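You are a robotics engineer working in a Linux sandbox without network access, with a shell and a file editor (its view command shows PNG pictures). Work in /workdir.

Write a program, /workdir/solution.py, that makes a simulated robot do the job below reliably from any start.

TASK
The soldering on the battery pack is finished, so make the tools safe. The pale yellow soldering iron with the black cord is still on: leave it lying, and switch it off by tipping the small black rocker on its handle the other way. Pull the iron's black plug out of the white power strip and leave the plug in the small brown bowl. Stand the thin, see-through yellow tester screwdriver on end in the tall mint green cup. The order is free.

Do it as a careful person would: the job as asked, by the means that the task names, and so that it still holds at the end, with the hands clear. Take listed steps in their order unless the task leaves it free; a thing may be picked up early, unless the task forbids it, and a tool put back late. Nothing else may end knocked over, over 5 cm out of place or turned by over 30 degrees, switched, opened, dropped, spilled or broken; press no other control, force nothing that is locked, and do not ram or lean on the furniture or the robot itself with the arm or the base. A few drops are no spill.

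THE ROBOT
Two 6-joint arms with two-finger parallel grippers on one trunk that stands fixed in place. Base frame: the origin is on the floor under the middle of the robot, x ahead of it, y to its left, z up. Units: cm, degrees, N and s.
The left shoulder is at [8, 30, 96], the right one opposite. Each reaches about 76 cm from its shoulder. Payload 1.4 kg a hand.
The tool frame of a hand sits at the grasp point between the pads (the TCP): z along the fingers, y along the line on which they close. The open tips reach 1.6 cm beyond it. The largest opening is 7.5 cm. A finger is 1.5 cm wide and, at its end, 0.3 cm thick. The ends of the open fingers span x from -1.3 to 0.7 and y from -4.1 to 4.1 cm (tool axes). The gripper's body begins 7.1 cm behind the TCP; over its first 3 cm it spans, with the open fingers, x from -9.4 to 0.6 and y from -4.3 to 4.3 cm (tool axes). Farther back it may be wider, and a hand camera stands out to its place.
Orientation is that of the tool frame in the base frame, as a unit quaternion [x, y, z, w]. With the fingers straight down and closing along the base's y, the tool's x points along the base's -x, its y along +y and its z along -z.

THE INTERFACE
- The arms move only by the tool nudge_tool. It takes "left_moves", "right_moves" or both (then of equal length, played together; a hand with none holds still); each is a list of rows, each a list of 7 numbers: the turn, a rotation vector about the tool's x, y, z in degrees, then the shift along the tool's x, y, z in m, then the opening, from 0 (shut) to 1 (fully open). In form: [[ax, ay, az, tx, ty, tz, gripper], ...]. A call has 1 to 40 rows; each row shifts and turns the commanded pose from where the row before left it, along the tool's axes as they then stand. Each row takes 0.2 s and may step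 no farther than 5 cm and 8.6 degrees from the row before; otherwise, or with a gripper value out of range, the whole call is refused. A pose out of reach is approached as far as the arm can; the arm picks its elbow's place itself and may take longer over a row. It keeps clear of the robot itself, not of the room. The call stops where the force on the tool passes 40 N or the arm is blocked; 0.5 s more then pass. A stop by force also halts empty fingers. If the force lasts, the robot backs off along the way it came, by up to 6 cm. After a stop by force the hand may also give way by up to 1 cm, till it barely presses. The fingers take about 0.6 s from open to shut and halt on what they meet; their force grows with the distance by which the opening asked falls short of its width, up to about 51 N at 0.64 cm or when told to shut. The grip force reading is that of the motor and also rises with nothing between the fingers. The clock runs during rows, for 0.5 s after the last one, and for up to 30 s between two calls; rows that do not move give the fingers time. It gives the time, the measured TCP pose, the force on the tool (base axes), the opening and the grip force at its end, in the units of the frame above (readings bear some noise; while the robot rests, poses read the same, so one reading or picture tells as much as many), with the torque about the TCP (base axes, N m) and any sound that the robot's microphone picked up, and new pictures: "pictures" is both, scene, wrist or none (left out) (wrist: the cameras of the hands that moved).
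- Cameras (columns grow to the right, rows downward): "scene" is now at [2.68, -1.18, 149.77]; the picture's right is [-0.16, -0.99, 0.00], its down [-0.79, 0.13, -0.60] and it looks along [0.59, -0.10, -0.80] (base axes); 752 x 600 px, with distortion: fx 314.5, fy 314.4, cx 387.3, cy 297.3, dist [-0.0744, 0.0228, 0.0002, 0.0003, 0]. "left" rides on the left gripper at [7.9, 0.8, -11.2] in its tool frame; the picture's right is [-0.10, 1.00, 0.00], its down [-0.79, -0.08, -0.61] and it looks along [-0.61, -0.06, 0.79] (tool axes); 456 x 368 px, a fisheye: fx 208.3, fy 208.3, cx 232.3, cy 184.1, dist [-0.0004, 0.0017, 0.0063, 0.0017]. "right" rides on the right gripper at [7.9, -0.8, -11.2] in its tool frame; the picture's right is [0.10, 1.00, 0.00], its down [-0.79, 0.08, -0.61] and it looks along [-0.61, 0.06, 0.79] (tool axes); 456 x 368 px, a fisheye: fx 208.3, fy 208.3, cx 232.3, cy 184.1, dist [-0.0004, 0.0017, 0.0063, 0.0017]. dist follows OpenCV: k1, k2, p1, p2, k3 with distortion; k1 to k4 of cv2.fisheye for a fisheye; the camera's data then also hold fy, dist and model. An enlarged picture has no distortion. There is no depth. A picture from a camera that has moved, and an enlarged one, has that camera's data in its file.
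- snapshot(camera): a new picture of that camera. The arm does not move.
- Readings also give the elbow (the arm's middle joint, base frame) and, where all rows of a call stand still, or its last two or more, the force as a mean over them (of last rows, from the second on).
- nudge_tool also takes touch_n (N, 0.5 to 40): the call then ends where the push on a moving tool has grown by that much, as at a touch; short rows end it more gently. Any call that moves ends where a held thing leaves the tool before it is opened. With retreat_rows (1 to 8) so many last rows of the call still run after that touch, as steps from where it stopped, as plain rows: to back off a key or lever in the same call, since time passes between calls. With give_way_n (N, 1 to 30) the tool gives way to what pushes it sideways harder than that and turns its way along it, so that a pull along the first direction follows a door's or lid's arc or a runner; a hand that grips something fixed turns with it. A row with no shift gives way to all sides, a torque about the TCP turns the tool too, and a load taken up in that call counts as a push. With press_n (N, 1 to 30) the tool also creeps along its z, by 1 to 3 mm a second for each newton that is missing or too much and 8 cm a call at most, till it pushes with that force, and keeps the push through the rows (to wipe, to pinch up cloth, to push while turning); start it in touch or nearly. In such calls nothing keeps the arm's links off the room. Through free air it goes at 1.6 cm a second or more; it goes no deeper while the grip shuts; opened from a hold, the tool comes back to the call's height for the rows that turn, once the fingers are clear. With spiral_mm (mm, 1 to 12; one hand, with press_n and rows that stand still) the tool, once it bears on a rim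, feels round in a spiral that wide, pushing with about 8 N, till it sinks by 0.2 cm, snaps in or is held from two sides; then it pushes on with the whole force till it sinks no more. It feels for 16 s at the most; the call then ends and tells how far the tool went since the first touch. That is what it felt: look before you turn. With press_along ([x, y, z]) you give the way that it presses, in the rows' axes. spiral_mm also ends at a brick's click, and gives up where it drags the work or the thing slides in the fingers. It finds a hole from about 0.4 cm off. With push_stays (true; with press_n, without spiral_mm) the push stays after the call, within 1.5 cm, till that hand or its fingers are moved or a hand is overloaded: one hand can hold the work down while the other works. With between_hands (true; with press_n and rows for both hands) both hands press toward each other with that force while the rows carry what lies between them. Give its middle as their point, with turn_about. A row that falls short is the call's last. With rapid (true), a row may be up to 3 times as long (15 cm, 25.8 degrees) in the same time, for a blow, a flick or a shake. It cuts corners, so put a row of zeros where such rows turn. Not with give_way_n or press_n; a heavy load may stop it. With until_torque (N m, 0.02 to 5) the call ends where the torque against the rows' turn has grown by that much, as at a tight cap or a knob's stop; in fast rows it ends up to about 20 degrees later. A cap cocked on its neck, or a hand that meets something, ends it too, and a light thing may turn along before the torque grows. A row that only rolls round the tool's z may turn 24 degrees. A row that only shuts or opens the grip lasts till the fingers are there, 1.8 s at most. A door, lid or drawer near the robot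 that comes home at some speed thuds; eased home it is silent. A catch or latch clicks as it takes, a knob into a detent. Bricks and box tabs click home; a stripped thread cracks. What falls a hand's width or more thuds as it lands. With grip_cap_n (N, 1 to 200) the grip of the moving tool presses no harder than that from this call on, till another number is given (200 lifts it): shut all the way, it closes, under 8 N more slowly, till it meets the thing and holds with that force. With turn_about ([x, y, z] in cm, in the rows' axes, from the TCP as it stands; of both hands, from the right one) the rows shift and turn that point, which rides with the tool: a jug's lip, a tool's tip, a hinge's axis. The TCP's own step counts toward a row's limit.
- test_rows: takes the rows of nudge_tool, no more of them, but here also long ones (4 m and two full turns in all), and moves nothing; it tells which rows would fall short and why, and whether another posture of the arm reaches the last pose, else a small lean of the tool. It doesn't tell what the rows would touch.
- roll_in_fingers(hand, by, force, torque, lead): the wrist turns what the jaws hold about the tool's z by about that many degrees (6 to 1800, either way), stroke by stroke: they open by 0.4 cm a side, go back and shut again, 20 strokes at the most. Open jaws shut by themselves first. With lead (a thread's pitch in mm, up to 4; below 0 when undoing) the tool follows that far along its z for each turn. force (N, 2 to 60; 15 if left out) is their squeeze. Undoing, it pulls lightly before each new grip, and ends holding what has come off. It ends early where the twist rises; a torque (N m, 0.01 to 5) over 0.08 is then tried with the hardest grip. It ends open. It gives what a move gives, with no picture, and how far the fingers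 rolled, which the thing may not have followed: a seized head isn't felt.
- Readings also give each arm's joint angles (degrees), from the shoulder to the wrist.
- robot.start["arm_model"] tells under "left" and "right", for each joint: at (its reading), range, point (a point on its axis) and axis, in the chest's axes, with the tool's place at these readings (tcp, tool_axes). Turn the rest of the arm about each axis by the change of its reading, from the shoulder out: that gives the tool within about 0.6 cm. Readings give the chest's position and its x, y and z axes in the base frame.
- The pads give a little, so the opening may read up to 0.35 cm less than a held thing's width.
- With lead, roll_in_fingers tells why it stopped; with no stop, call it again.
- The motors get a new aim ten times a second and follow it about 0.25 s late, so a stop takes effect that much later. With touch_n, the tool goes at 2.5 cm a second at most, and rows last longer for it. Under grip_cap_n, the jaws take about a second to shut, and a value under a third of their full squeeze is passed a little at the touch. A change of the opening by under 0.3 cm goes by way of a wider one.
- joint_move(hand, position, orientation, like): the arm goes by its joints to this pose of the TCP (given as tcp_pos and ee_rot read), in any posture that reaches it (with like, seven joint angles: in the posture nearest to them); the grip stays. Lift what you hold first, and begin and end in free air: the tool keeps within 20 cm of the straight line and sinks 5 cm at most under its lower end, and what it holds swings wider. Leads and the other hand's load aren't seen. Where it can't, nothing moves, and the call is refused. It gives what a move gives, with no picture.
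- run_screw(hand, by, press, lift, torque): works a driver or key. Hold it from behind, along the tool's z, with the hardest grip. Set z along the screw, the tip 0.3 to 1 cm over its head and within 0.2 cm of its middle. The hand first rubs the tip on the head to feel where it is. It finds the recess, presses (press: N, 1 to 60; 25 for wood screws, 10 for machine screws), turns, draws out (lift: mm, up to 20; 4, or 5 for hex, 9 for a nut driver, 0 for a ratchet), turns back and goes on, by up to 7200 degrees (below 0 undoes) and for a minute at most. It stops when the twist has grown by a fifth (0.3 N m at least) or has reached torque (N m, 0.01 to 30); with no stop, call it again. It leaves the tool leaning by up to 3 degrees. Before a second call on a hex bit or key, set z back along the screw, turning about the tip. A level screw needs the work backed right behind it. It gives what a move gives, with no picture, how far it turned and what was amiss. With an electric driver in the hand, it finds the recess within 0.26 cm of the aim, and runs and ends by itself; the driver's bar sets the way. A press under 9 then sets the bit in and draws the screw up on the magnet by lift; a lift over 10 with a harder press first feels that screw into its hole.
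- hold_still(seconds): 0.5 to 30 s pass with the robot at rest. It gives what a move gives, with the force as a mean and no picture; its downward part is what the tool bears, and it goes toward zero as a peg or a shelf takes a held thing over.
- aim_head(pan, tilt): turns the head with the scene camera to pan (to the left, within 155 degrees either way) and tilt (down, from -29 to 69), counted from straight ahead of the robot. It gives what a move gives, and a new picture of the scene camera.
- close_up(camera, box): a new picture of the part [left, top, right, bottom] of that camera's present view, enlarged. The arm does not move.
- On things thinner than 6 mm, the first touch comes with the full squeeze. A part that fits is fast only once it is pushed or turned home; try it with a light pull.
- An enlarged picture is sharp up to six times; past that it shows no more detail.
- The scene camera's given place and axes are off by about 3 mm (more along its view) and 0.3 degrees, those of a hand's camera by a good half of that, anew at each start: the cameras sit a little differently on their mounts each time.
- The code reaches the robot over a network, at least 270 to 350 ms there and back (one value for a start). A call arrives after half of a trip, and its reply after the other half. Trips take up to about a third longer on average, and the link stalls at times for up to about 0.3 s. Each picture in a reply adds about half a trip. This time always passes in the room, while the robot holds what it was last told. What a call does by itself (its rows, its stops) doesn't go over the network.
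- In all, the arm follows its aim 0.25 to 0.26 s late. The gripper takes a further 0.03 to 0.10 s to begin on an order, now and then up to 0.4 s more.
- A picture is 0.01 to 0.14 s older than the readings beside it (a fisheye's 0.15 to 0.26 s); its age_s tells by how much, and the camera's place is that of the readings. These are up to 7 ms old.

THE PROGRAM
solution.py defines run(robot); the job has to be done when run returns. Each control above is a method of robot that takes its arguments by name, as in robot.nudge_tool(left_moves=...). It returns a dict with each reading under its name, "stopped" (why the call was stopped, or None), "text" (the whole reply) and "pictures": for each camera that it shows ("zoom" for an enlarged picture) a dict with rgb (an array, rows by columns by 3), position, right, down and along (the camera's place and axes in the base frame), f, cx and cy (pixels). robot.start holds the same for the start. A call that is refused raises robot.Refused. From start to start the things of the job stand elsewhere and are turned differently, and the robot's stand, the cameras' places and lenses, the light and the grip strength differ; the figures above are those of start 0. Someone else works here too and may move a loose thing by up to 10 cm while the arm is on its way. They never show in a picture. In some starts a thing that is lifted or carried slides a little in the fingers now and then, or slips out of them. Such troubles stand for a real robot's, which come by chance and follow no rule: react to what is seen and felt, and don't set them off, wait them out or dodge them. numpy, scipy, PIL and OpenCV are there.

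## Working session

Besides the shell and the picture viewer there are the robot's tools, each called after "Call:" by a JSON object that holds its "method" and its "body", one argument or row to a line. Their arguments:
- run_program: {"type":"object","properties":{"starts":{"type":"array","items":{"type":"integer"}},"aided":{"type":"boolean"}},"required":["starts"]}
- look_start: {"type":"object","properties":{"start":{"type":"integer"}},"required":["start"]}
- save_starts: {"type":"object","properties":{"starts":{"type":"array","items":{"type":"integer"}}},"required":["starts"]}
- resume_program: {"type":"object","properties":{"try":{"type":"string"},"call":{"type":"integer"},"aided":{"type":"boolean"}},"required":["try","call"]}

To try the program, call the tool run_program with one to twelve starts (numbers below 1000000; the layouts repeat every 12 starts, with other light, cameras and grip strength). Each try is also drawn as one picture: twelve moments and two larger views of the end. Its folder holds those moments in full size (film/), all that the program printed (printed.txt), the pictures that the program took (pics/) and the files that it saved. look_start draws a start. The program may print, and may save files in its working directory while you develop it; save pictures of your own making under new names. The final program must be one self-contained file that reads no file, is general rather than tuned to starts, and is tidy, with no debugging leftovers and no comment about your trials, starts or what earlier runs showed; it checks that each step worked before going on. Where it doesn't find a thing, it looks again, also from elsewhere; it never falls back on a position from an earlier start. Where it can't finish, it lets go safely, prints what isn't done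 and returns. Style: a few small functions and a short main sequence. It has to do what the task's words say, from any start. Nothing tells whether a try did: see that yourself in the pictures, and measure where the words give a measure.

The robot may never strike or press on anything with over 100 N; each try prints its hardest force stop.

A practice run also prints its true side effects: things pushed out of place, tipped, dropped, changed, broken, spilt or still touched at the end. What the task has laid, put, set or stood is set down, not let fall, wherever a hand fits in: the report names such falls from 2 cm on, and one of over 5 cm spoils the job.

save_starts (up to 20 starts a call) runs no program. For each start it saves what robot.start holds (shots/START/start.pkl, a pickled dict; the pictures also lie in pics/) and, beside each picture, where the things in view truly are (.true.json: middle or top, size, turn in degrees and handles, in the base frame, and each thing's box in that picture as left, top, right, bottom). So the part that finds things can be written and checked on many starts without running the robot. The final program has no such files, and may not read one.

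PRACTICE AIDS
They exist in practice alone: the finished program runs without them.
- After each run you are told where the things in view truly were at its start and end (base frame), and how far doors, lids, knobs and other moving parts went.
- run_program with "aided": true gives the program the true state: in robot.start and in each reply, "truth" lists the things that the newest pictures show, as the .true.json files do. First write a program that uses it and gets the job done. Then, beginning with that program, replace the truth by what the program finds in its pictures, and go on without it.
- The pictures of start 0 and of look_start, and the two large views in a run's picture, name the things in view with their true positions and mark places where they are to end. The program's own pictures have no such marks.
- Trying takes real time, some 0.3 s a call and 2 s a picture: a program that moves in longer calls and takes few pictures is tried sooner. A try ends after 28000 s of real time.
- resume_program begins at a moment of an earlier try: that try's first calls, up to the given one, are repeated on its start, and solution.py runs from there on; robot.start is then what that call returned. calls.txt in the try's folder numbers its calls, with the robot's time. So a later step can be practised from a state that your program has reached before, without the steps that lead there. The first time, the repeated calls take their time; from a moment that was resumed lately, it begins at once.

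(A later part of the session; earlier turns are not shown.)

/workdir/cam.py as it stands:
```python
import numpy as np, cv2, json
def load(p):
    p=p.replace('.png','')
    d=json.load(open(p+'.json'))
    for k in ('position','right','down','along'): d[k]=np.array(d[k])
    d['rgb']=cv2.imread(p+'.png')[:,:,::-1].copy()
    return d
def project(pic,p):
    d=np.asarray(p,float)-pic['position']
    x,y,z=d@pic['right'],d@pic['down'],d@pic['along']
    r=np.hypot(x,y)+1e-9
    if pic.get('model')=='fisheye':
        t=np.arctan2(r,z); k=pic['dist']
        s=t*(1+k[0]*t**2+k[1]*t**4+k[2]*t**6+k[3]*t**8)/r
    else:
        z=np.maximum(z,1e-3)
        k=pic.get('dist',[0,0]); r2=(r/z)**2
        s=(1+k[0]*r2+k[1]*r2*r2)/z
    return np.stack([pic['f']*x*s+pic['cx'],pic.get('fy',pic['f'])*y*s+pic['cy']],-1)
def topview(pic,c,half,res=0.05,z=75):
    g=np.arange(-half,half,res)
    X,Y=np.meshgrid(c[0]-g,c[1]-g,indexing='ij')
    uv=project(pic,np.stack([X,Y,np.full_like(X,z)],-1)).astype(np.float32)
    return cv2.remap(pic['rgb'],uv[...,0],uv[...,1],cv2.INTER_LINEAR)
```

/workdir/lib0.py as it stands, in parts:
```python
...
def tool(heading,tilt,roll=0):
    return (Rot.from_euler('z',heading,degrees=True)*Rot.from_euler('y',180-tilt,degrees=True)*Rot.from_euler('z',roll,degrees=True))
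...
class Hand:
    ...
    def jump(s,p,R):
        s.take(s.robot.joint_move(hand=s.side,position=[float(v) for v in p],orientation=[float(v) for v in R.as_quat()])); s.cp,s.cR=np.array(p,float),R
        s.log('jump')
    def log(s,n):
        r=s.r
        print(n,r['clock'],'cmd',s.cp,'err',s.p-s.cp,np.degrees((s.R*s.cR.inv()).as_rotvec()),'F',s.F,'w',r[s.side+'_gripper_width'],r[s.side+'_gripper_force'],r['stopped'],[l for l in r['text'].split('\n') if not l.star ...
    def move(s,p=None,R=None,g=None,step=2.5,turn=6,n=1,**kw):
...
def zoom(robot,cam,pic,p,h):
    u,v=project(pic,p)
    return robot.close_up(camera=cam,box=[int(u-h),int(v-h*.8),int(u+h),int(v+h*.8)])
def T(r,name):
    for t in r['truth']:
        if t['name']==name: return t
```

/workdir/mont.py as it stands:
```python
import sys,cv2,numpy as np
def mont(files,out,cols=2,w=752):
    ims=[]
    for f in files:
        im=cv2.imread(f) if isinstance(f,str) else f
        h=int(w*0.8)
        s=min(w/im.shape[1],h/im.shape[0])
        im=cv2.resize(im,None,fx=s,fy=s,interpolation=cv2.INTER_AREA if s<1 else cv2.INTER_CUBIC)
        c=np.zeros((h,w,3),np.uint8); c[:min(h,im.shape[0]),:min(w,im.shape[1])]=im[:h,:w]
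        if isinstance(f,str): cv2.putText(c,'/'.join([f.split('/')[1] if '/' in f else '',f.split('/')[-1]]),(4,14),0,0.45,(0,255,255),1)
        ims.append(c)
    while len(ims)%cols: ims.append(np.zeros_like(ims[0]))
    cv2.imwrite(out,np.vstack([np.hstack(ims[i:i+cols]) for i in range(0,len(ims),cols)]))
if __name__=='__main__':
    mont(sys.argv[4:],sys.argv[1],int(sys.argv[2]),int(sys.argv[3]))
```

```bash
cd /workdir; head -26 runs/004_start0/printed.txt | cut -c1-130; P=runs/004_start0/pics; ls $P | grep png | tr '\n' ' '
```

```text
jump 2.0 cmd [ 15. -62. 103.] err [-0.03  0.27  0.03] [-0.04  0.13 -0.22] F [-1.3  5.5 -4.4] w 7.49 0.0 None []
jump 7.6 cmd [35.5 -6.4 91.3] err [0.03 0.02 0.23] [ 0.78 -0.26  0.02] F [-3.  -1.7 -1. ] w 7.49 0.0 None []
move 10.1 cmd [35.5 -6.4 83.3] err [0.13 0.12 0.61] [ 0.53 -0.21 -0.09] F [-1.8 -0.7  2.1] w 0.0 37.3 None []
move 11.9 cmd [35.6 -6.4 83.3] err [-0.05  0.1   0.47] [ 0.25 -0.05 -0.09] F [-4.6 -2.4  0.9] w 0.0 37.1 None []
move 12.9 cmd [35.7 -6.4 83.3] err [-0.12  0.1   0.28] [ 0.22  0.06 -0.09] F [-4.7 -3.7  1.1] w 0.0 37.5 None []
move 13.9 cmd [35.8 -6.4 83.3] err [-0.22  0.1   0.28] [ 0.22  0.06 -0.09] F [-3.3 -2.6 -0.6] w 0.0 37.2 None []
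move 15.0 cmd [35.9 -6.4 83.3] err [-0.24  0.12  0.21] [ 0.22  0.06 -0.09] F [-5.1 -1.7  0.3] w 0.0 37.6 None []
move 16.0 cmd [36.  -6.4 83.3] err [-0.18  0.19  0.26] [ 0.22  0.06 -0.2 ] F [-4.6 -3.2 -0.5] w 0.0 37.7 None []
move 17.0 cmd [36.1 -6.4 83.3] err [-0.15  0.21  0.31] [ 0.25 -0.05 -0.2 ] F [-4.5 -2.3  0.3] w 0.0 37.3 None []
move 18.0 cmd [36.1 -6.3 83.3] err [-0.15  0.13  0.3 ] [ 0.25 -0.05 -0.2 ] F [-3.7 -2.7  1.1] w 0.0 37.7 None []
move 19.0 cmd [36.1 -6.2 83.3] err [-0.12  0.12  0.27] [ 0.25 -0.05 -0.2 ] F [-4.4 -2.4  0.7] w 0.0 37.7 None []
move 20.0 cmd [36.1 -6.1 83.3] err [-0.09  0.07  0.23] [ 0.25 -0.05 -0.09] F [-3.7 -3.2 -1. ] w 0.0 36.9 None []
move 21.0 cmd [36.1 -6.  83.3] err [-0.    0.07  0.2 ] [ 0.25 -0.05 -0.09] F [-7.  -4.8  0. ] w 0.0 37.7 None []
move 22.0 cmd [36.1 -5.9 83.3] err [-0.06  0.04  0.23] [ 0.25 -0.05  0.02] F [-6.  -5.3  0.6] w 0.0 37.7 None []
move 23.0 cmd [36.1 -5.8 83.3] err [0.01 0.   0.25] [ 0.25 -0.05  0.02] F [-3.9 -3.2 -1. ] w 0.0 37.5 None []
move 24.0 cmd [36.1 -5.8 83.2] err [0.02 0.   0.31] [ 0.25 -0.05  0.02] F [-2.8 -2.8  0.5] w 0.0 37.7 None []
move 25.0 cmd [36.1 -5.8 83.1] err [ 0.04 -0.01  0.38] [ 0.25 -0.05  0.02] F [-3.  -3.   0.8] w 0.0 37.5 None []
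move 26.0 cmd [36.1 -5.8 83. ] err [0.03 0.04 0.48] [ 0.25 -0.05  0.02] F [ 1.4 -0.1  1.7] w 0.0 37.5 None []
move 27.0 cmd [36.1 -5.8 82.9] err [0.01 0.02 0.45] [0.22 0.06 0.02] F [-2.6 -1.3  0.9] w 0.0 37.1 None []
move 28.0 cmd [36.1 -5.8 82.8] err [0.04 0.07 0.48] [ 0.25 -0.05  0.02] F [-4.  -4.5  1.6] w 0.0 37.1 None []
move 29.0 cmd [36.1 -5.8 82.7] err [0.17 0.11 0.54] [ 0.42 -0.24 -0.09] F [-0.4 -0.9  1.2] w 0.0 37.7 None []
move 32.9 cmd [35.5 -6.4 83.3] err [ 0.05 -0.15 -0.43] [-0.65  0.49 -0.65] F [ 6.7  5.  -1.3] w 0.0 37.3 None []
move 35.4 cmd [35.5 -6.4 93.3] err [-0.05 -0.2  -0.75] [-0.73  0.73 -0.49] F [-2.1 -3.1 -2.7] w 0.0 37.9 None []
move 37.0 cmd [47.3  5.1 92.7] err [-6.55 -6.59  0.62] [ 0.54 -0.59  2.73] F [-7.3 -6.3 -1.4] w 3.79 0.0 None ['right hand out of 
move 41.9 cmd [ 50. -30. 100.] err [-5.08 -6.35 -0.18] [0.1  0.7  3.09] F [-0.5  1.2 -1.1] w 3.79 0.0 None []
move 44.5 cmd [ 66.5 -40.5  93.6] err [-4.95 -5.24  0.37] [0.2  0.05 3.44] F [-8.4  3.5 -0.2] w 3.79 0.1 None []
000_left.png 000_right.png 000_scene.png 002_scene.png 003_zoom.png 004_zoom.png 005_zoom.png 006_zoom.png 008_right.png 009_zoom.png 012_right.png 013_zoom.png 035_right.png 036_zoom.png 039_right.png 040_zoom.png 043_right.png 044_zoom.png 048_right.png 049_zoom.png 052_right.png 053_zoom.png 071_right.png 072_zoom.png 074_right.png 075_zoom.png 
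```

```bash
cd /workdir; P=runs/004_start0/pics; python3 mont.py pics/a.png 3 600 $P/003_zoom.png $P/008_right.png $P/009_zoom.png $P/036_zoom.png $P/040_zoom.png $P/053_zoom.png
```

```text
(no output)
```

View /workdir/pics/a.png

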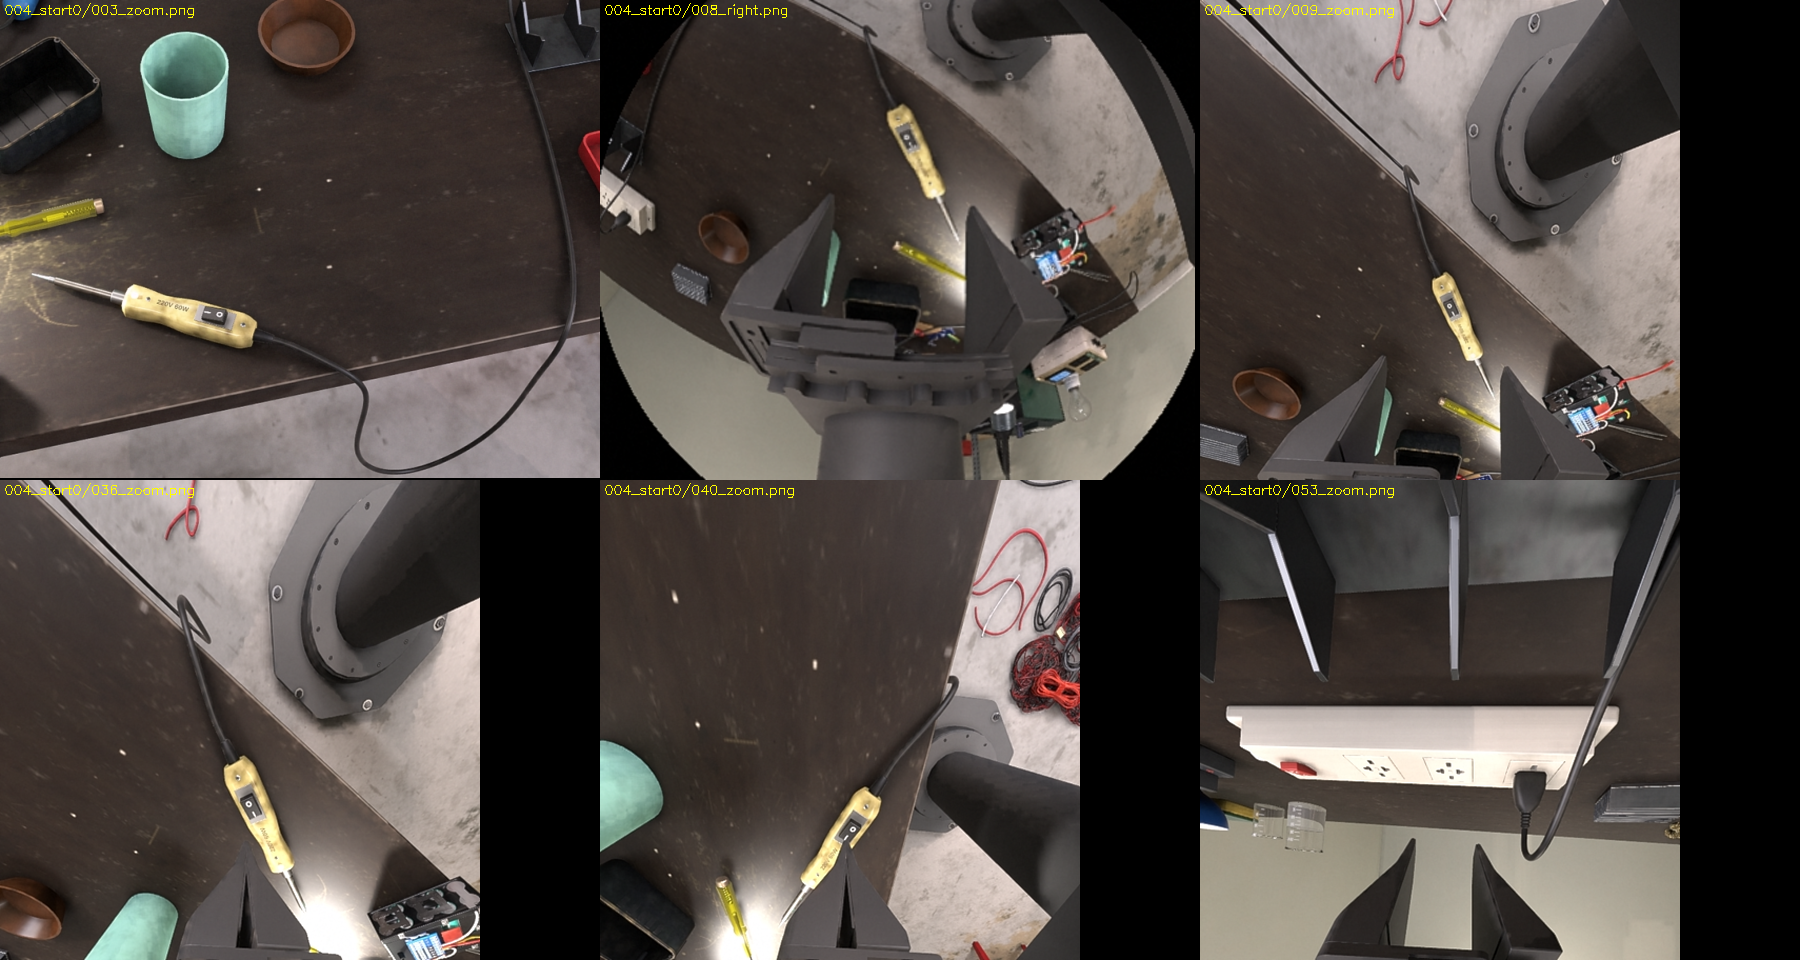

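```bash
cd /workdir; cat > reg.py <<'E'
from cam import *
from scipy.spatial.transform import Rotation as Rot
from scipy.optimize import least_squares
import time
np.set_printoptions(precision=2,suppress=True,linewidth=200)
RES=0.08
def grid(c,half):
    g=np.arange(-half,half,RES)
    X,Y=np.meshgrid(c[0]+g,c[1]+g,indexing='ij')
    return np.stack([X,Y,np.full_like(X,75.)],-1)
def texture(pic,G):
    uv=project(pic,G).astype(np.float32)
    g=np.log(pic['rgb'].astype(np.float32).mean(2)+8)
    # prefilter
    im=cv2.remap(g,uv[...,0],uv[...,1],cv2.INTER_LINEAR,borderValue=np.nan)
    ok=np.isfinite(im)&(((G-pic['position'])@pic['along'])>0)
    im=np.nan_to_num(im)
    d=cv2.GaussianBlur(im,(0,0),1.2)-cv2.GaussianBlur(im,(0,0),5)
    return np.clip(d,-0.08,0.15)*ok,ok
def moved(pic,x):
    R=Rot.from_rotvec(np.radians(x[3:]))
    return dict(pic,position=pic['position']+x[:3],**{k:R.apply(pic[k]) for k in('right','down','along')})
def register(pic,refs,c,dbg=None):
    G=grid(c,16)
    ref=np.zeros(G.shape[:2],np.float32); okr=np.zeros(G.shape[:2],bool)
    for r in refs:
        t,ok=texture(r,G); ok=cv2.erode(ok.astype(np.uint8),np.ones((21,21)))>0
        ref[ok]=t[ok]; okr|=ok
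    x=np.zeros(6)
    for S in (40,12,5):
        cur=moved(pic,x)
        im,ok=texture(cur,G)
        h=20; A=[];B=[]
        for i in range(h+S,len(G)-h-S,14):
            for j in range(h+S,len(G)-h-S,14):
                if not ok[i-h:i+h,j-h:j+h].all() or not okr[i,j]: continue
                m=cv2.matchTemplate(ref[i-h-S:i+h+S,j-h-S:j+h+S],im[i-h:i+h,j-h:j+h].astype(np.float32),cv2.TM_CCOEFF_NORMED)
                _,s,_,(b,a)=cv2.minMaxLoc(m)
                if s>0.45 and 0<a<2*S and 0<b<2*S:
                    A.append(G[i,j]);B.append(G[i+a-S,j+b-S])
        A=np.array(A);B=np.array(B)
        if len(A)<8: return None
        H,inl=cv2.findHomography(A[:,:2],B[:,:2],cv2.RANSAC,0.15)
        inl=inl.ravel()>0
        ray=A[inl]-cur['position']; ray=Rot.from_rotvec(np.radians(x[3:])).inv().apply(ray)
        def res(x):
            d=Rot.from_rotvec(np.radians(x[3:])).apply(ray); o=pic['position']+x[:3]
            return np.r_[((o+d*((75-o[2])/d[:,2:]))-B[inl])[:,:2].ravel()/0.1,x[:3]/1.5,x[3:]/4]
        sol=least_squares(res,x,loss='soft_l1'); x=sol.x
    return x,inl.sum(),len(A),np.std(res(x)[:-6])*0.1
if __name__=='__main__':
    for s in (0,6,11):
        P=f'runs/004_start{s}/pics/'
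        refs=[load(P+f'00{i}_zoom') for i in (5,6,4,3)]
        for n in ['008_right','009_zoom','012_right','013_zoom','035_right','036_zoom','039_right','040_zoom','043_right','044_zoom','048_right','049_zoom','052_right','053_zoom','071_right','072_zoom','074_right','075_zoom']:
            p=load(P+n); d=p['along']-0.3*p['down']; c=p['position']+d*(75-p['position'][2])/d[2]
            t=time.time(); r=register(p,refs,c)
            if r is None: print(s,n,None); continue
            x=r[0]
            # tcp error
            M=np.array([p['right'],p['down'],p['along']]).T@np.array([[0.10,1,0],[-.79,.08,-.61],[-.61,.06,.79]])
            off=M@-np.array([7.9,-.8,-11.2])
            print(s,n,p['position'],'cam',x[:3],'rot',x[3:],'tcp',x[:3]+Rot.from_rotvec(np.radians(x[3:])).apply(off)-off,r[1:3],round(r[3],2),round(time.time()-t,1))
E
python3 reg.py | sed 's/np.int64//'
```

```text
0 008_right [ 28.91 -11.06 102.68] cam [0.44 0.38 0.13] rot [-2.2  -0.81  0.5 ] tcp [0.56 0.01 0.05] ((261), 342) 0.03 0.5
0 009_zoom [ 28.89 -11.12 102.77] cam [0.36 0.4  0.06] rot [-2.31 -0.86  0.5 ] tcp [ 0.49  0.01 -0.02] ((261), 354) 0.04 0.5
0 012_right [ 29.07 -10.99  95.06] cam [0.31 0.12 0.03] rot [-1.75 -1.01  0.78] tcp [ 0.44 -0.13  0.01] ((233), 278) 0.04 0.4
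0 013_zoom [ 29.06 -10.99  95.05] cam [0.31 0.2  0.05] rot [-1.97 -0.95  0.62] tcp [ 0.44 -0.11  0.  ] ((219), 283) 0.02 0.5
0 035_right [ 29.71 -10.38  94.38] cam [0.37 0.15 0.1 ] rot [-2.07 -0.77  0.39] tcp [ 0.49 -0.2   0.02] ((214), 272) 0.03 0.4
0 036_zoom [ 29.71 -10.39  94.36] cam [0.42 0.09 0.03] rot [-1.92 -0.92  0.44] tcp [ 0.56 -0.23 -0.02] ((237), 282) 0.03 0.4
0 039_right [ 36.3  -14.37  94.14] cam [0.23 0.29 0.4 ] rot [-2.14 -0.85  0.43] tcp [ 0.34 -0.14  0.1 ] ((175), 189) 0.02 0.4
0 040_zoom [ 36.3  -14.37  94.14] cam [0.17 0.29 0.35] rot [-2.17 -1.04  0.38] tcp [ 0.33 -0.15  0.05] ((215), 235) 0.02 0.5
0 043_right [ 41.08  -9.56 104.49] cam [0.03 0.48 0.43] rot [-2.45 -0.99  0.38] tcp [ 0.18 -0.    0.09] ((237), 275) 0.03 0.5
0 044_zoom [ 41.08  -9.56 104.49] cam [0.05 0.41 0.37] rot [-2.34 -1.03  0.32] tcp [ 0.21 -0.05  0.04] ((261), 299) 0.02 0.5
0 048_right None
0 049_zoom None
0 052_right [ 50.92 -44.75  86.2 ] cam [ 0.5   1.49 -0.04] rot [-0.73  1.37 -2.58] tcp [ 0.42  0.87 -0.34] ((30), 45) 0.05 0.5
0 053_zoom [ 50.93 -44.75  86.2 ] cam [0.12 0.64 0.04] rot [-0.54  1.41 -1.3 ] tcp [ 0.08  0.33 -0.28] ((111), 156) 0.06 0.5
0 071_right [ 42.44 -28.74  91.4 ] cam [0.07 0.46 0.33] rot [-1.3   1.24 -1.24] tcp [ 0.09  0.13 -0.02] ((53), 91) 0.05 0.5
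0 072_zoom [ 42.43 -28.74  91.4 ] cam [0.15 0.34 0.02] rot [-1.25  0.91 -1.11] tcp [ 0.18  0.05 -0.25] ((187), 227) 0.05 0.5
0 074_right None
0 075_zoom None
6 008_right [ 33.99 -16.06 102.68] cam [ 0.67 -0.52 -0.18] rot [0.21 1.04 3.89] tcp [ 0.13 -0.06 -0.27] ((223), 283) 0.05 0.4
6 009_zoom [ 33.99 -16.06 102.68] cam [ 0.72 -0.57 -0.18] rot [0.21 1.13 3.86] tcp [ 0.16 -0.11 -0.29] ((253), 299) 0.03 0.4
6 012_right [ 33.98 -16.04  95.02] cam [ 0.68 -0.63 -0.15] rot [0.15 1.17 3.92] tcp [ 0.11 -0.18 -0.26] ((202), 263) 0.04 0.4
6 013_zoom [ 33.98 -16.04  95.02] cam [ 0.76 -0.64 -0.13] rot [0.12 1.37 3.85] tcp [ 0.15 -0.2  -0.27] ((224), 279) 0.04 0.4Traceback (most recent call last):
  File "/workdir/reg.py", line 56, in <module>
    p=load(P+n); d=p['along']-0.3*p['down']; c=p['position']+d*(75-p['position'][2])/d[2]
  File "/workdir/cam.py", line 4, in load
    d=json.load(open(p+'.json'))
                ~~~~^^^^^^^^^^^
FileNotFoundError: [Errno 2] No such file or directory: 'runs/004_start6/pics/035_right.json'
```

```bash
cd /workdir; cat lib0.py > solution.py; cat >> solution.py <<'E'
import json,builtins
LOG=open('log.txt','w')
def print(*a): builtins.print(*a,file=LOG,flush=True)
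def run(robot):
    h=Hand(robot)
    h.jump([15,-62,103],tool(-70,15))
    r=robot.aim_head(pan=-5,tilt=52)
    pic=r['pictures']['scene']
    seen={}
    for p in ([57,6,77],[45,-45,77],[65,20,77],[72,-5,77],[57,-48,77]):
        for t in zoom(robot,'scene',pic,p,40)['truth']: seen[t['name']]=t
    for t in seen.values(): print({k:v for k,v in t.items() if k in('name','centre','size','yaw','foot_top_z')})
    # side view of gripper: tool y toward the head camera
    p=np.array([42,-5,108.]); y=pic['position']-p; y/=np.linalg.norm(y)
    z=np.array([0,1.,0]); z-=y*(y@z); z/=np.linalg.norm(z)
    for sg in (1,-1):
        R=Rot.from_matrix(np.array([np.cross(sg*y,z),sg*y,z]).T)
        try:
            h.jump(p,R)
        except robot.Refused as e:
            print(e); continue
        h.move(g=0,n=4)
        zoom(robot,'scene',pic,p-[0,10,0],110)
        zoom(robot,'scene',pic,p,30)
        print(h.p,h.R.as_matrix())
E
```

```text
(no output)
```

Call:
{"method": "run_program", "body": {
  "starts": [0],
  "aided": true
}}

```text
start 0: the program ran to its end; ended at 11 s after 12 calls; force stops 0; side effects: none; picture: runs/005_start0/film.png
truly, at the start (base frame, cm): iron switch middle [35.5, -6.4, 77.3], turned to 12.0 degrees (shut -12.0, open 12.0); iron plug middle [69.5, -40.5, 79.6], turned -90.0 degrees; brown scrap bowl middle [61.3, -20.1, 76.4], turned 178.0 degrees; neon mains tester middle [47.3, 8.1, 75.7], turned -85.0 degrees; mint pen cup middle [54.3, -7.7, 79.6], turned 177.0 degrees; white balance wire middle [32.2, 16.5, 79.7]; grey power lead middle [40.9, 24.1, 77.9]; red power lead middle [27.5, 16.2, 79.0]; work lamp head middle [56.2, 29.3, 91.9], turned to -0.0 degrees (shut -35.0, open 35.0); tweezers leg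 middle [33.7, 28.7, 75.4], turned to -0.0 degrees (shut 0.0, open 5.0); steel tweezers middle [33.7, 30.1, 75.4], turned -69.0 degrees; bare battery pack middle [34.7, 17.4, 77.3], turned -106.0 degrees; battery case lid middle [45.2, 32.2, 76.5], turned 88.0 degrees; glue gun cord middle [44.8, 35.2, 75.1]; soldering iron middle [37.8, -1.7, 76.0], turned -118.0 degrees; solder spool middle [47.5, 24.0, 76.3], turned -90.0 degrees
truly, at the end (base frame, cm): iron switch middle [35.5, -6.4, 77.3], turned to 12.0 degrees (shut -12.0, open 12.0); iron plug middle [69.5, -40.5, 79.6], turned -90.0 degrees; brown scrap bowl middle [61.3, -20.1, 76.4], turned 178.0 degrees; neon mains tester middle [47.3, 8.1, 75.7], turned -85.0 degrees; mint pen cup middle [54.3, -7.7, 79.6], turned 177.0 degrees; white balance wire middle [32.2, 16.5, 79.7]; grey power lead middle [40.9, 24.1, 77.9]; red power lead middle [27.5, 16.2, 79.0]; work lamp head middle [56.2, 29.3, 91.9], turned to -0.0 degrees (shut -35.0, open 35.0); tweezers leg middle [33.7, 28.7, 75.4], turned to -0.0 degrees (shut 0.0, open 5.0); steel tweezers middle [33.7, 30.1, 75.4], turned -69.0 degrees; bare battery pack middle [34.7, 17.4, 77.3], turned -106.0 degrees; solder wire middle [46.3, 24.2, 78.0]; pink wire offcut middle [42.1, 25.0, 75.1]; battery case lid middle [45.2, 32.2, 76.5], turned 88.0 degrees; glue gun cord middle [44.8, 35.2, 75.1]
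truly, parts that move: iron switch turns from -12 (shut) to 12 (open) degrees: 12 at the start, 12 to 12 on the way, 12 at the end; work lamp head turns from -35 (shut) to 35 (open) degrees: -0 at the start, -0 to -0 on the way, -0 at the end; tweezers leg turns from 0 (shut) to 5 (open) degrees: -0 at the start, -0 to -0 on the way, -0 at the end; grey spare knob turns from -135 (shut) to 135 (open) degrees: -0 at the start, -0 to -0 on the way, -0 at the end
```

```bash
cd /workdir; D=$(ls -d runs/* | tail -1); cut -c1-170 $D/log.txt; ls $D/pics | grep png | tr '\n' ' '
```

```text
jump 2.0 cmd [ 15. -62. 103.] err [0.02 0.21 0.  ] [0.08 0.36 0.08] F [-1.4  5.4 -4.5] w 7.49 0.0 None []
{'name': 'iron switch', 'centre': [35.5, -6.4, 77.3]}
{'name': 'iron plug', 'centre': [69.5, -40.5, 79.6], 'size': [2.3, 1.6, 5.7], 'yaw': -90.0, 'foot_top_z': [76.7, 82.4]}
{'name': 'brown scrap bowl', 'centre': [61.3, -20.1, 76.4], 'size': [9.0, 9.0, 2.7], 'yaw': 178.0, 'foot_top_z': [75.0, 77.7]}
{'name': 'neon mains tester', 'centre': [47.3, 8.1, 75.7], 'size': [14.8, 1.5, 1.3], 'yaw': -85.0, 'foot_top_z': [75.0, 76.3]}
{'name': 'mint pen cup', 'centre': [54.3, -7.7, 79.6], 'size': [7.3, 7.3, 9.2], 'yaw': 177.0, 'foot_top_z': [75.0, 84.2]}
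{'name': 'white balance wire', 'centre': [32.2, 16.5, 79.7]}
{'name': 'grey power lead', 'centre': [40.9, 24.1, 77.9]}
{'name': 'red power lead', 'centre': [27.5, 16.2, 79.0]}
{'name': 'work lamp head', 'centre': [56.2, 29.3, 91.9]}
{'name': 'tweezers leg', 'centre': [33.7, 28.7, 75.4]}
{'name': 'steel tweezers', 'centre': [33.7, 30.1, 75.4], 'size': [11.8, 0.5, 0.8], 'yaw': -69.0, 'foot_top_z': [75.0, 75.8]}
{'name': 'bare battery pack', 'centre': [34.7, 17.4, 77.3], 'size': [6.8, 9.6, 4.7], 'yaw': -106.0, 'foot_top_z': [75.0, 79.7]}
{'name': 'battery case lid', 'centre': [45.2, 32.2, 76.5], 'size': [7.7, 11.0, 3.0], 'yaw': 88.0, 'foot_top_z': [75.0, 78.0]}
{'name': 'glue gun cord', 'centre': [44.8, 35.2, 75.1]}
{'name': 'solder spool', 'centre': [47.5, 24.0, 76.3], 'size': [5.5, 5.5, 2.7], 'yaw': -90.0, 'foot_top_z': [75.0, 77.7]}
{'name': 'grey spare knob', 'centre': [41.6, 49.0, 78.5]}
jump 7.8 cmd [ 42.  -5. 108.] err [ 0.1  -0.05  0.56] [ 0.26 -0.95 -0.51] F [ 4.1 -0.2  2.6] w 7.49 0.0 None []
move 9.8 cmd [ 42.  -5. 108.] err [-0.02 -0.03  0.25] [ 0.01 -0.46 -0.1 ] F [-2.4  0.3  0.3] w 0.0 37.5 None []
[ 41.98  -5.03 108.25] [[-0.73 -0.69  0.05]
 [ 0.    0.08  1.  ]
 [-0.69  0.72 -0.05]]
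it found no way there; nothing moved
000_left.png 000_right.png 000_scene.png 002_scene.png 003_zoom.png 004_zoom.png 005_zoom.png 006_zoom.png 007_zoom.png 011_zoom.png 012_zoom.png 
```

```bash
cd /workdir; cat > t.py <<'E'
from cam import *
from mont import mont
P='runs/005_start0/pics/'
p0=np.array([41.98,-5.03,108.25]); R=np.array([[-0.73,-0.69,0.05],[0,0.08,1],[-0.69,0.72,-0.05]])
out=[]
for n,st in (('011_zoom',5),('012_zoom',1)):
    p=load(P+n); im=np.clip(p['rgb'][:,:,::-1]*1.8,0,255).astype(np.uint8).copy()
    for x in np.arange(-3*st,3*st+.1,st):
        for z in np.arange(-6*st,2*st+.1,st):
            u,v=project(p,p0+R@[x,0,z]); cv2.circle(im,(int(u),int(v)),2 if (x or z) else 5,(0,0,255),-1)
    out.append(im)
p=load(P+'003_zoom'); out.append(p['rgb'][:,:,::-1].copy())
im=topview(load(P+'002_scene'),[52,0],30,0.1,79.3)[:,:,::-1].copy()
for a in range(0,600,100): cv2.line(im,(a,0),(a,600),(0,255,0));cv2.line(im,(0,a),(600,a),(0,255,0))
out.append(im)
mont(out,'pics/a.png',2,752)
E
python3 t.py
```

```text
(no output)
```

View /workdir/pics/a.png

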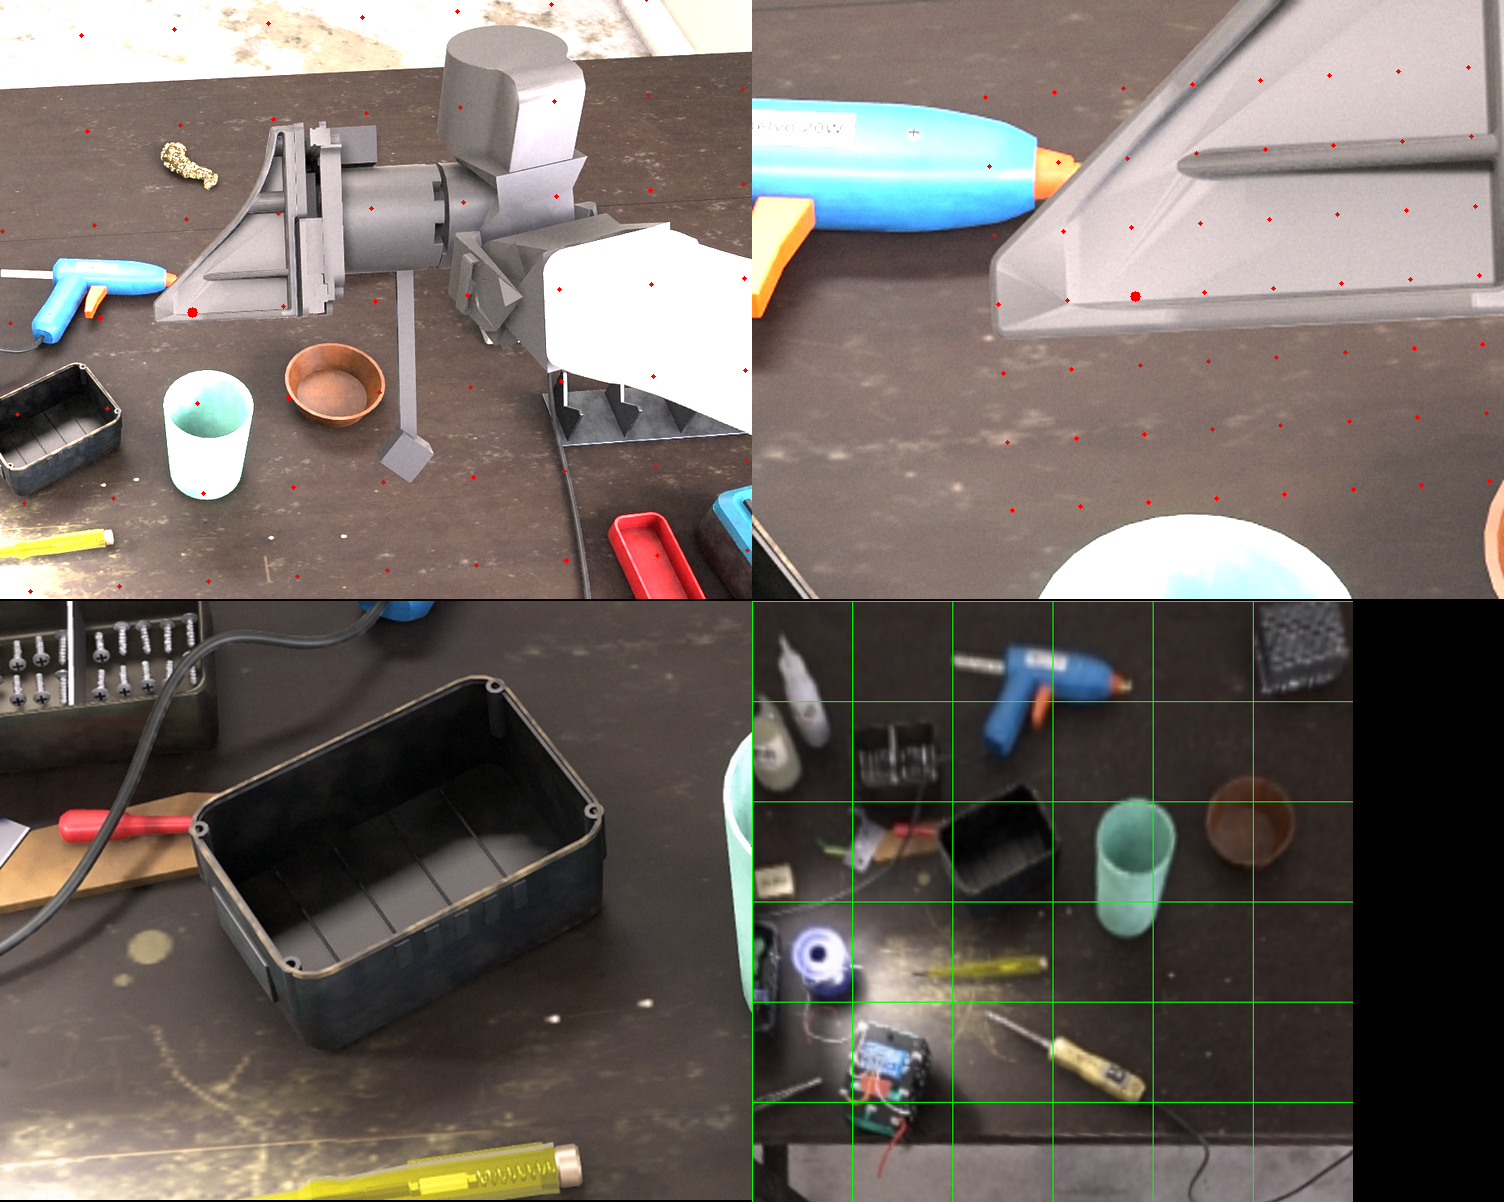

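```bash
cd /workdir; cat > study.py <<'E'
import numpy as np, json, pickle, itertools,warnings
from scipy.spatial.transform import Rotation as Rot
warnings.simplefilter('ignore')
np.set_printoptions(precision=1,suppress=True,linewidth=200)
def joints(side,p,R):
    w=p+R.apply([-4.4,0,-16.65])-[6,30 if side=='left' else -30,96]
    w=np.atleast_2d(w)
    yaw=np.arctan2(w[:,1],w[:,0])
    e=np.atleast_2d((Rot.from_euler('z',-yaw)*R).as_euler('YXZ'))
    pitch=e[:,0]%(2*np.pi)
    r=np.hypot(w[:,0],w[:,1])-2-7.4*np.sin(pitch); z=w[:,2]-7.4*np.cos(pitch)
    d=np.hypot(r,z); L1,L2=26.4,25.24
    el=np.arccos(np.clip((d*d-L1*L1-L2*L2)/(2*L1*L2),-1,1))
    sh=np.arctan2(r,z)-np.arctan2(L2*np.sin(el),L1+L2*np.cos(el))
    q=np.degrees(np.c_[yaw,sh,el,pitch-sh-el,e[:,1],e[:,2]])+[0,0,13.8,-13.8,0,0]
    m=np.min([ (L1+L2-d)*5, 88-abs(q[:,3]),88-abs(q[:,4]),118-abs(q[:,5]),175-q[:,2]],0)
    return q,m
BODY=np.array([[x,y,z] for x in(-9.4,-7,-4.4,-2,.6) for y in(-5,-2.5,0,2.5,5) for z in(-5.5,-8)]+[[x,y,z] for x in(-7.5,-4.4,-1.3) for y in(-3,0,3) for z in(-12,-16)]+[[-13,y,z] for y in(-3,3) for z in(-14,-20)]+[[x,-.8+y,-11.8+z] for x in(7,9.7) for y in(-1,1) for z in(-1,1)]+[[x,-.8,-11.8] for x in(1,3,5)]+[[-3.5,y,-2] for y in(-2,2)]+[[-5.5,y,-4.5] for y in(-3,3)])
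def clear(p,R,cups,floor):
    P=np.einsum('nij,kj->nki',R.as_matrix(),BODY)+np.reshape(p,(-1,1,3))
    c=P[...,2]-floor
    for (x,y,r,top) in cups:
        c=np.minimum(c,np.maximum(np.hypot(P[...,0]-x,P[...,1]-y)-r,P[...,2]-top))
    return c.min(1)
def truth(s):
    T={}
    for c in ['scene','left','right']:
        for t in json.load(open(f'shots/{s}/pics/000_{c}.true.json'))['things']: T.setdefault(t['name'],t)
    return T
if __name__=='__main__':
  st=pickle.load(open('shots/0/start.pkl','rb'))
  print(joints('right',np.array(st['right_tcp_pos']),Rot.from_quat(st['right_ee_rot'])))
  for s in range(12):
    T=truth(s); te=T['neon mains tester']; cup=np.array(T['mint pen cup']['centre']); off=np.array(T['iron switch']['centre'])-[35.5,-6.4,77.3]
    y=np.radians(te['yaw']+180); u=np.array([np.cos(y),np.sin(y),0]); g=np.array(te['centre'])-4*u
    obs=[(cup[0],cup[1],3.65,84.2),(57.5+off[0],5.5+off[1],6,79.5),(34.7+off[0],17.4+off[1],6,79.7)]
    for side in('right','left'):
        res=[]
        for al in list(range(-30,31,10))+list(range(130,211,10)):
            ut=np.array([np.cos(np.radians(al)),0,np.sin(np.radians(al))])
            # grasp
            best=None
            for be in (-10,0,10):
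                for sg in(1,-1):
                    yy=Rot.from_rotvec(u*np.radians(be)).apply(sg*np.cross([0,0,1],u))
                    R=Rot.align_vectors([u,yy],[ut,[0,1,0]])[0]
                    if R.apply([0,0,1])[2]>0: continue
                    p=g-R.apply([0,0,1.0]); R=Rot.concatenate([R])
                    m=min(joints(side,p,R)[1][0],joints(side,p+[0,0,3],R)[1][0]); c=clear(p,R,obs,75.5)[0]
                    sc=min(m/4,c)
                    if best is None or sc>best[0]+.2*(abs(be)-abs(best[1]))/10: best=(sc,be,m,c)
            if best[0]<0.5: continue
            R0=Rot.align_vectors([[0,0,-1]],[ut])[0]
            C=[(h,l,d) for h in range(0,360,10) for l,d in [(0,0)]+[(l,d) for l in(10,20) for d in range(0,360,45)]]
            C=np.array(C); L=Rot.from_rotvec(np.radians(C[:,1:2])*np.c_[np.cos(np.radians(C[:,2])),np.sin(np.radians(C[:,2])),0*C[:,0]])
            R=L*Rot.from_euler('z',C[:,0],degrees=True)*R0
            up=L.apply([0,0,1]); p=np.r_[cup[:2],80]+up*6.8-R.apply([0,0,1.])
            m=np.minimum(joints(side,p,R)[1],joints(side,p+[0,0,11],R)[1]); c=clear(p,R,obs[:1],79.5)
            sc=np.minimum(np.minimum(m/4,c),2)-C[:,1]*.01; i=sc.argmax()
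            if sc[i]>0.5: res.append(f'a{al}b{best[1]}:{best[0]:.1f}/{sc[i]:.1f}l{C[i,1]}')
        print(s,side,' '.join(res))
E
python3 study.py
```

```text
(array([[23.2,  3.3, 89. , 87.5, -0.3, 23.4]]), array([0.5]))
0 right a140b-10:1.0/1.9l10 a150b-10:1.4/1.8l20 a160b-10:1.6/1.2l20
0 left 
1 right 
1 left a0b-10:2.8/1.6l20 a10b-10:2.2/1.9l10 a20b-10:1.1/2.0l0
2 right a10b0:0.7/1.9l10 a20b0:1.1/2.0l0 a140b-10:1.0/1.9l10 a150b-10:1.9/1.7l20 a160b-10:2.9/1.2l20
2 left a0b-10:2.8/1.6l20 a10b-10:2.2/1.9l10
3 right a10b0:0.7/1.9l10 a20b0:1.2/2.0l0 a30b0:0.8/2.0l0 a140b-10:1.6/1.9l10 a150b-10:2.3/1.8l20 a160b-10:2.9/1.2l20
3 left a0b-10:2.8/1.6l20 a10b-10:2.2/1.9l10
4 right a140b-10:1.6/1.9l10 a150b-10:2.3/1.3l10 a160b-10:2.1/1.1l20
4 left a0b-10:2.2/1.6l20 a10b-10:1.2/1.9l10
5 right a10b0:0.7/1.9l10 a20b0:1.2/2.0l0 a30b0:0.8/2.0l0 a140b-10:1.6/1.9l10 a150b-10:2.3/1.6l10 a160b-10:2.9/1.1l20
5 left a0b-10:2.8/1.6l20 a10b-10:2.2/1.9l10
6 right a0b-10:0.9/1.6l20 a10b-10:1.4/1.9l10 a20b-10:1.3/2.0l0 a140b-10:1.5/1.9l10 a150b-10:1.9/1.7l20 a160b-10:2.3/0.9l20
6 left 
7 right a140b-10:1.2/1.9l10 a150b-10:1.5/1.6l10 a160b-10:1.8/1.1l20
7 left 
8 right a20b10:0.7/2.0l0 a30b0:0.7/2.0l0 a140b-10:1.6/1.9l10 a150b-10:2.3/1.8l20 a160b-10:2.9/1.2l20
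8 left a0b-10:2.8/1.6l20 a10b-10:2.2/1.9l10 a20b-10:1.5/2.0l0
9 right a0b-10:0.6/1.6l20 a10b-10:1.3/1.9l10 a20b-10:1.5/2.0l0 a30b0:0.8/2.0l0 a140b-10:1.6/1.8l20 a150b-10:2.3/1.0l20 a160b-10:1.3/0.6l20
9 left a0b-10:1.8/1.6l20
10 right a140b-10:2.9/1.9l10 a150b-10:3.0/1.6l10 a160b-10:2.7/1.2l20
10 left a0b-10:2.8/1.6l20 a10b-10:2.2/1.9l10 a20b-10:0.9/2.0l0
11 right a140b-10:1.6/1.8l20
11 left a0b-10:2.8/1.6l20 a10b-10:2.2/1.9l10 a20b-10:1.5/2.0l0
```

```bash
cd /workdir; cat lib0.py > lib1.py; cat >> lib1.py <<'E'
import json,builtins
LOG=open('log.txt','w')
def print(*a): builtins.print(*a,file=LOG,flush=True)
E
sed -n '/^RES/,/^if __name__/p' reg.py | head -n -1 >> lib1.py; echo "from scipy.optimize import least_squares" >> lib1.py
cat >> lib1.py <<'E'
def calib(robot,h,refs):
    p=robot.close_up(camera=h.side,box=[100,0,360,208])['pictures']['zoom']
    d=p['along']-0.3*p['down']; c=p['position']+d*(75-p['position'][2])/d[2]
    r=register(p,refs,c); x=r[0]; dR=Rot.from_rotvec(np.radians(x[3:]))
    dp=x[:3]+dR.apply(h.p-p['position'])-(h.p-p['position'])
    print('calib',dp,x[3:],r[1:])
    return dp,dR
def go(h,p,R,cal,**kw):
    "stateless"
    h.cp,h.cR=h.p,h.R
    return h.move(np.array(p)-cal[0],cal[1].inv()*R,**kw)
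E
cat lib1.py > solution.py; cat >> solution.py <<'E'
def run(robot):
    h=Hand(robot)
    h.jump([15,-62,103],tool(-70,15))
    r=robot.aim_head(pan=-12,tilt=52)
    pic=r['pictures']['scene']
    sw=np.array(T(r,'iron switch')['centre']); pl=np.array(T(r,'iron plug')['centre']); te=np.array(T(r,'neon mains tester')['centre']); cup=np.array(T(r,'mint pen cup')['centre']); bo=np.array(T(r,'brown scrap bowl')['centre'])
    refs=[zoom(robot,'scene',pic,p,90)['pictures']['zoom'] for p in (pl+[-5,5,0],sw+[5,-2,0])]
    ax=np.array([-.47,-.88,0]); tgt=sw+0.55*ax+[0,0,.3+1.6]; R=tool(-28,0)
    h.jump(tgt+[0,0,8],R); h.move(g=0,n=3)
    cal=calib(robot,h,refs)
    go(h,tgt+[0,0,3],R,cal); go(h,tgt+[0,0,1.5],R,cal)
    cal=calib(robot,h,refs)
    go(h,tgt+[0,0,.8],R,cal)
    robot.close_up(camera='right',box=[180,110,280,190])
    for i in range(10):
        r=h.move(h.cp-[0,0,.25],n=3); print('   z',h.p+cal[0]-tgt, r['text'].count('sound'))
        if i%2:
            r=robot.close_up(camera='right',box=[180,110,280,190]); print(T(r,'iron switch'),T(r,'soldering iron'))
    go(h,tgt+[0,0,10],R,cal)
    robot.close_up(camera='right',box=[180,60,280,140])
    R=tool(-15,50); g=pl+[0,0,0]
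    h.jump([45,-30,98],tool(0,30))
    h.jump(g+[-1,0,9],R); h.move(g=.7,n=3)
    zoom(robot,'scene',pic,sw,26)
    cal=calib(robot,h,refs)
    g=np.r_[pl[:2],79.6]-R.apply([0,0,.4])
    go(h,g+[0,0,5],R,cal);go(h,g+[0,0,4],R,cal)
    cal=calib(robot,h,refs)
    go(h,g+[0,0,1.5],R,cal);go(h,g+[0,0,0],R,cal)
    robot.close_up(camera='right',box=[160,100,300,212])
    h.move(g=0,n=5)
    robot.close_up(camera='right',box=[160,100,300,212])
    for i in range(10):
        r=h.move(h.cp+[0,0,.8],n=3,pictures='wrist'); print('   z',h.p+cal[0]-g, T(r,'iron plug'))
    robot.close_up(camera='right',box=[160,100,300,212])
    zoom(robot,'scene',pic,pl+[-10,0,0],100)
E
```

```text
(no output)
```

Call:
{"method": "run_program", "body": {
  "starts": [0],
  "aided": true
}}

```text
start 0: the program ran to its end; ended at 65 s after 54 calls; force stops 0; side effects: iron plug is still touched; picture: runs/006_start0/film.png
truly, at the start (base frame, cm): iron switch middle [35.5, -6.4, 77.3], turned to 12.0 degrees (shut -12.0, open 12.0); iron plug middle [69.5, -40.5, 79.6], turned -90.0 degrees; brown scrap bowl middle [61.3, -20.1, 76.4], turned 178.0 degrees; neon mains tester middle [47.3, 8.1, 75.7], turned -85.0 degrees; mint pen cup middle [54.3, -7.7, 79.6], turned 177.0 degrees; white balance wire middle [32.2, 16.5, 79.7]; grey power lead middle [40.9, 24.1, 77.9]; red power lead middle [27.5, 16.2, 79.0]; work lamp head middle [56.2, 29.3, 91.9], turned to -0.0 degrees (shut -35.0, open 35.0); tweezers leg middle [33.7, 28.7, 75.4], turned to -0.0 degrees (shut 0.0, open 5.0); steel tweezers middle [33.7, 30.1, 75.4], turned -69.0 degrees; bare battery pack middle [34.7, 17.4, 77.3], turned -106.0 degrees; battery case lid middle [45.2, 32.2, 76.5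], turned 88.0 degrees; glue gun cord middle [44.8, 35.2, 75.1]; soldering iron middle [37.8, -1.7, 76.0], turned -118.0 degrees; solder spool middle [47.5, 24.0, 76.3], turned -90.0 degrees
truly, at the end (base frame, cm): iron switch middle [35.4, -6.5, 77.3], turned to -12.0 degrees (shut -12.0, open 12.0); iron plug middle [69.0, -40.4, 84.9], turned -103.0 degrees; brown scrap bowl middle [61.3, -20.1, 76.4], turned 178.0 degrees; neon mains tester middle [47.3, 8.1, 75.7], turned -85.0 degrees; mint pen cup middle [54.3, -7.7, 79.6], turned 177.0 degrees; iron stand middle [57.0, -48.0, 77.1], turned -90.0 degrees; power strip switch middle [69.5, -60.0, 78.5], turned to 12.0 degrees (shut -12.0, open 12.0); aluminium heat sink middle [80.5, -25.5, 76.4], turned -78.0 degrees; white balance wire middle [32.2, 16.5, 79.7]; grey power lead middle [40.9, 24.1, 77.9]; red power lead middle [27.5, 16.2, 79.0]; work lamp head middle [56.2, 29.3, 91.9], turned to -0.0 degrees (shut -35.0, open 35.0); tweezers leg middle [33.7, 28.7, 75.4], turned to -0.0 degrees (shut 0.0, open 5.0); steel tweezers middle [33.7, 30.1, 75.4], turned -69.0 degrees; bare battery pack middle [34.7, 17.4, 77.3], turned -106.0 degrees; red half case middle [40.0, -42.8, 76.0], turned -87.0 degrees
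truly, parts that move: iron switch turns from -12 (shut) to 12 (open) degrees: 12 at the start, -12 to 12 on the way, -12 at the end; work lamp head turns from -35 (shut) to 35 (open) degrees: -0 at the start, -0 to -0 on the way, -0 at the end; tweezers leg turns from 0 (shut) to 5 (open) degrees: -0 at the start, -0 to -0 on the way, -0 at the end; grey spare knob turns from -135 (shut) to 135 (open) degrees: -0 at the start, -0 to -0 on the way, -0 at the end; power strip switch turns from -12 (shut) to 12 (open) degrees: 12 at the start, 12 to 12 on the way, 12 at the end
```

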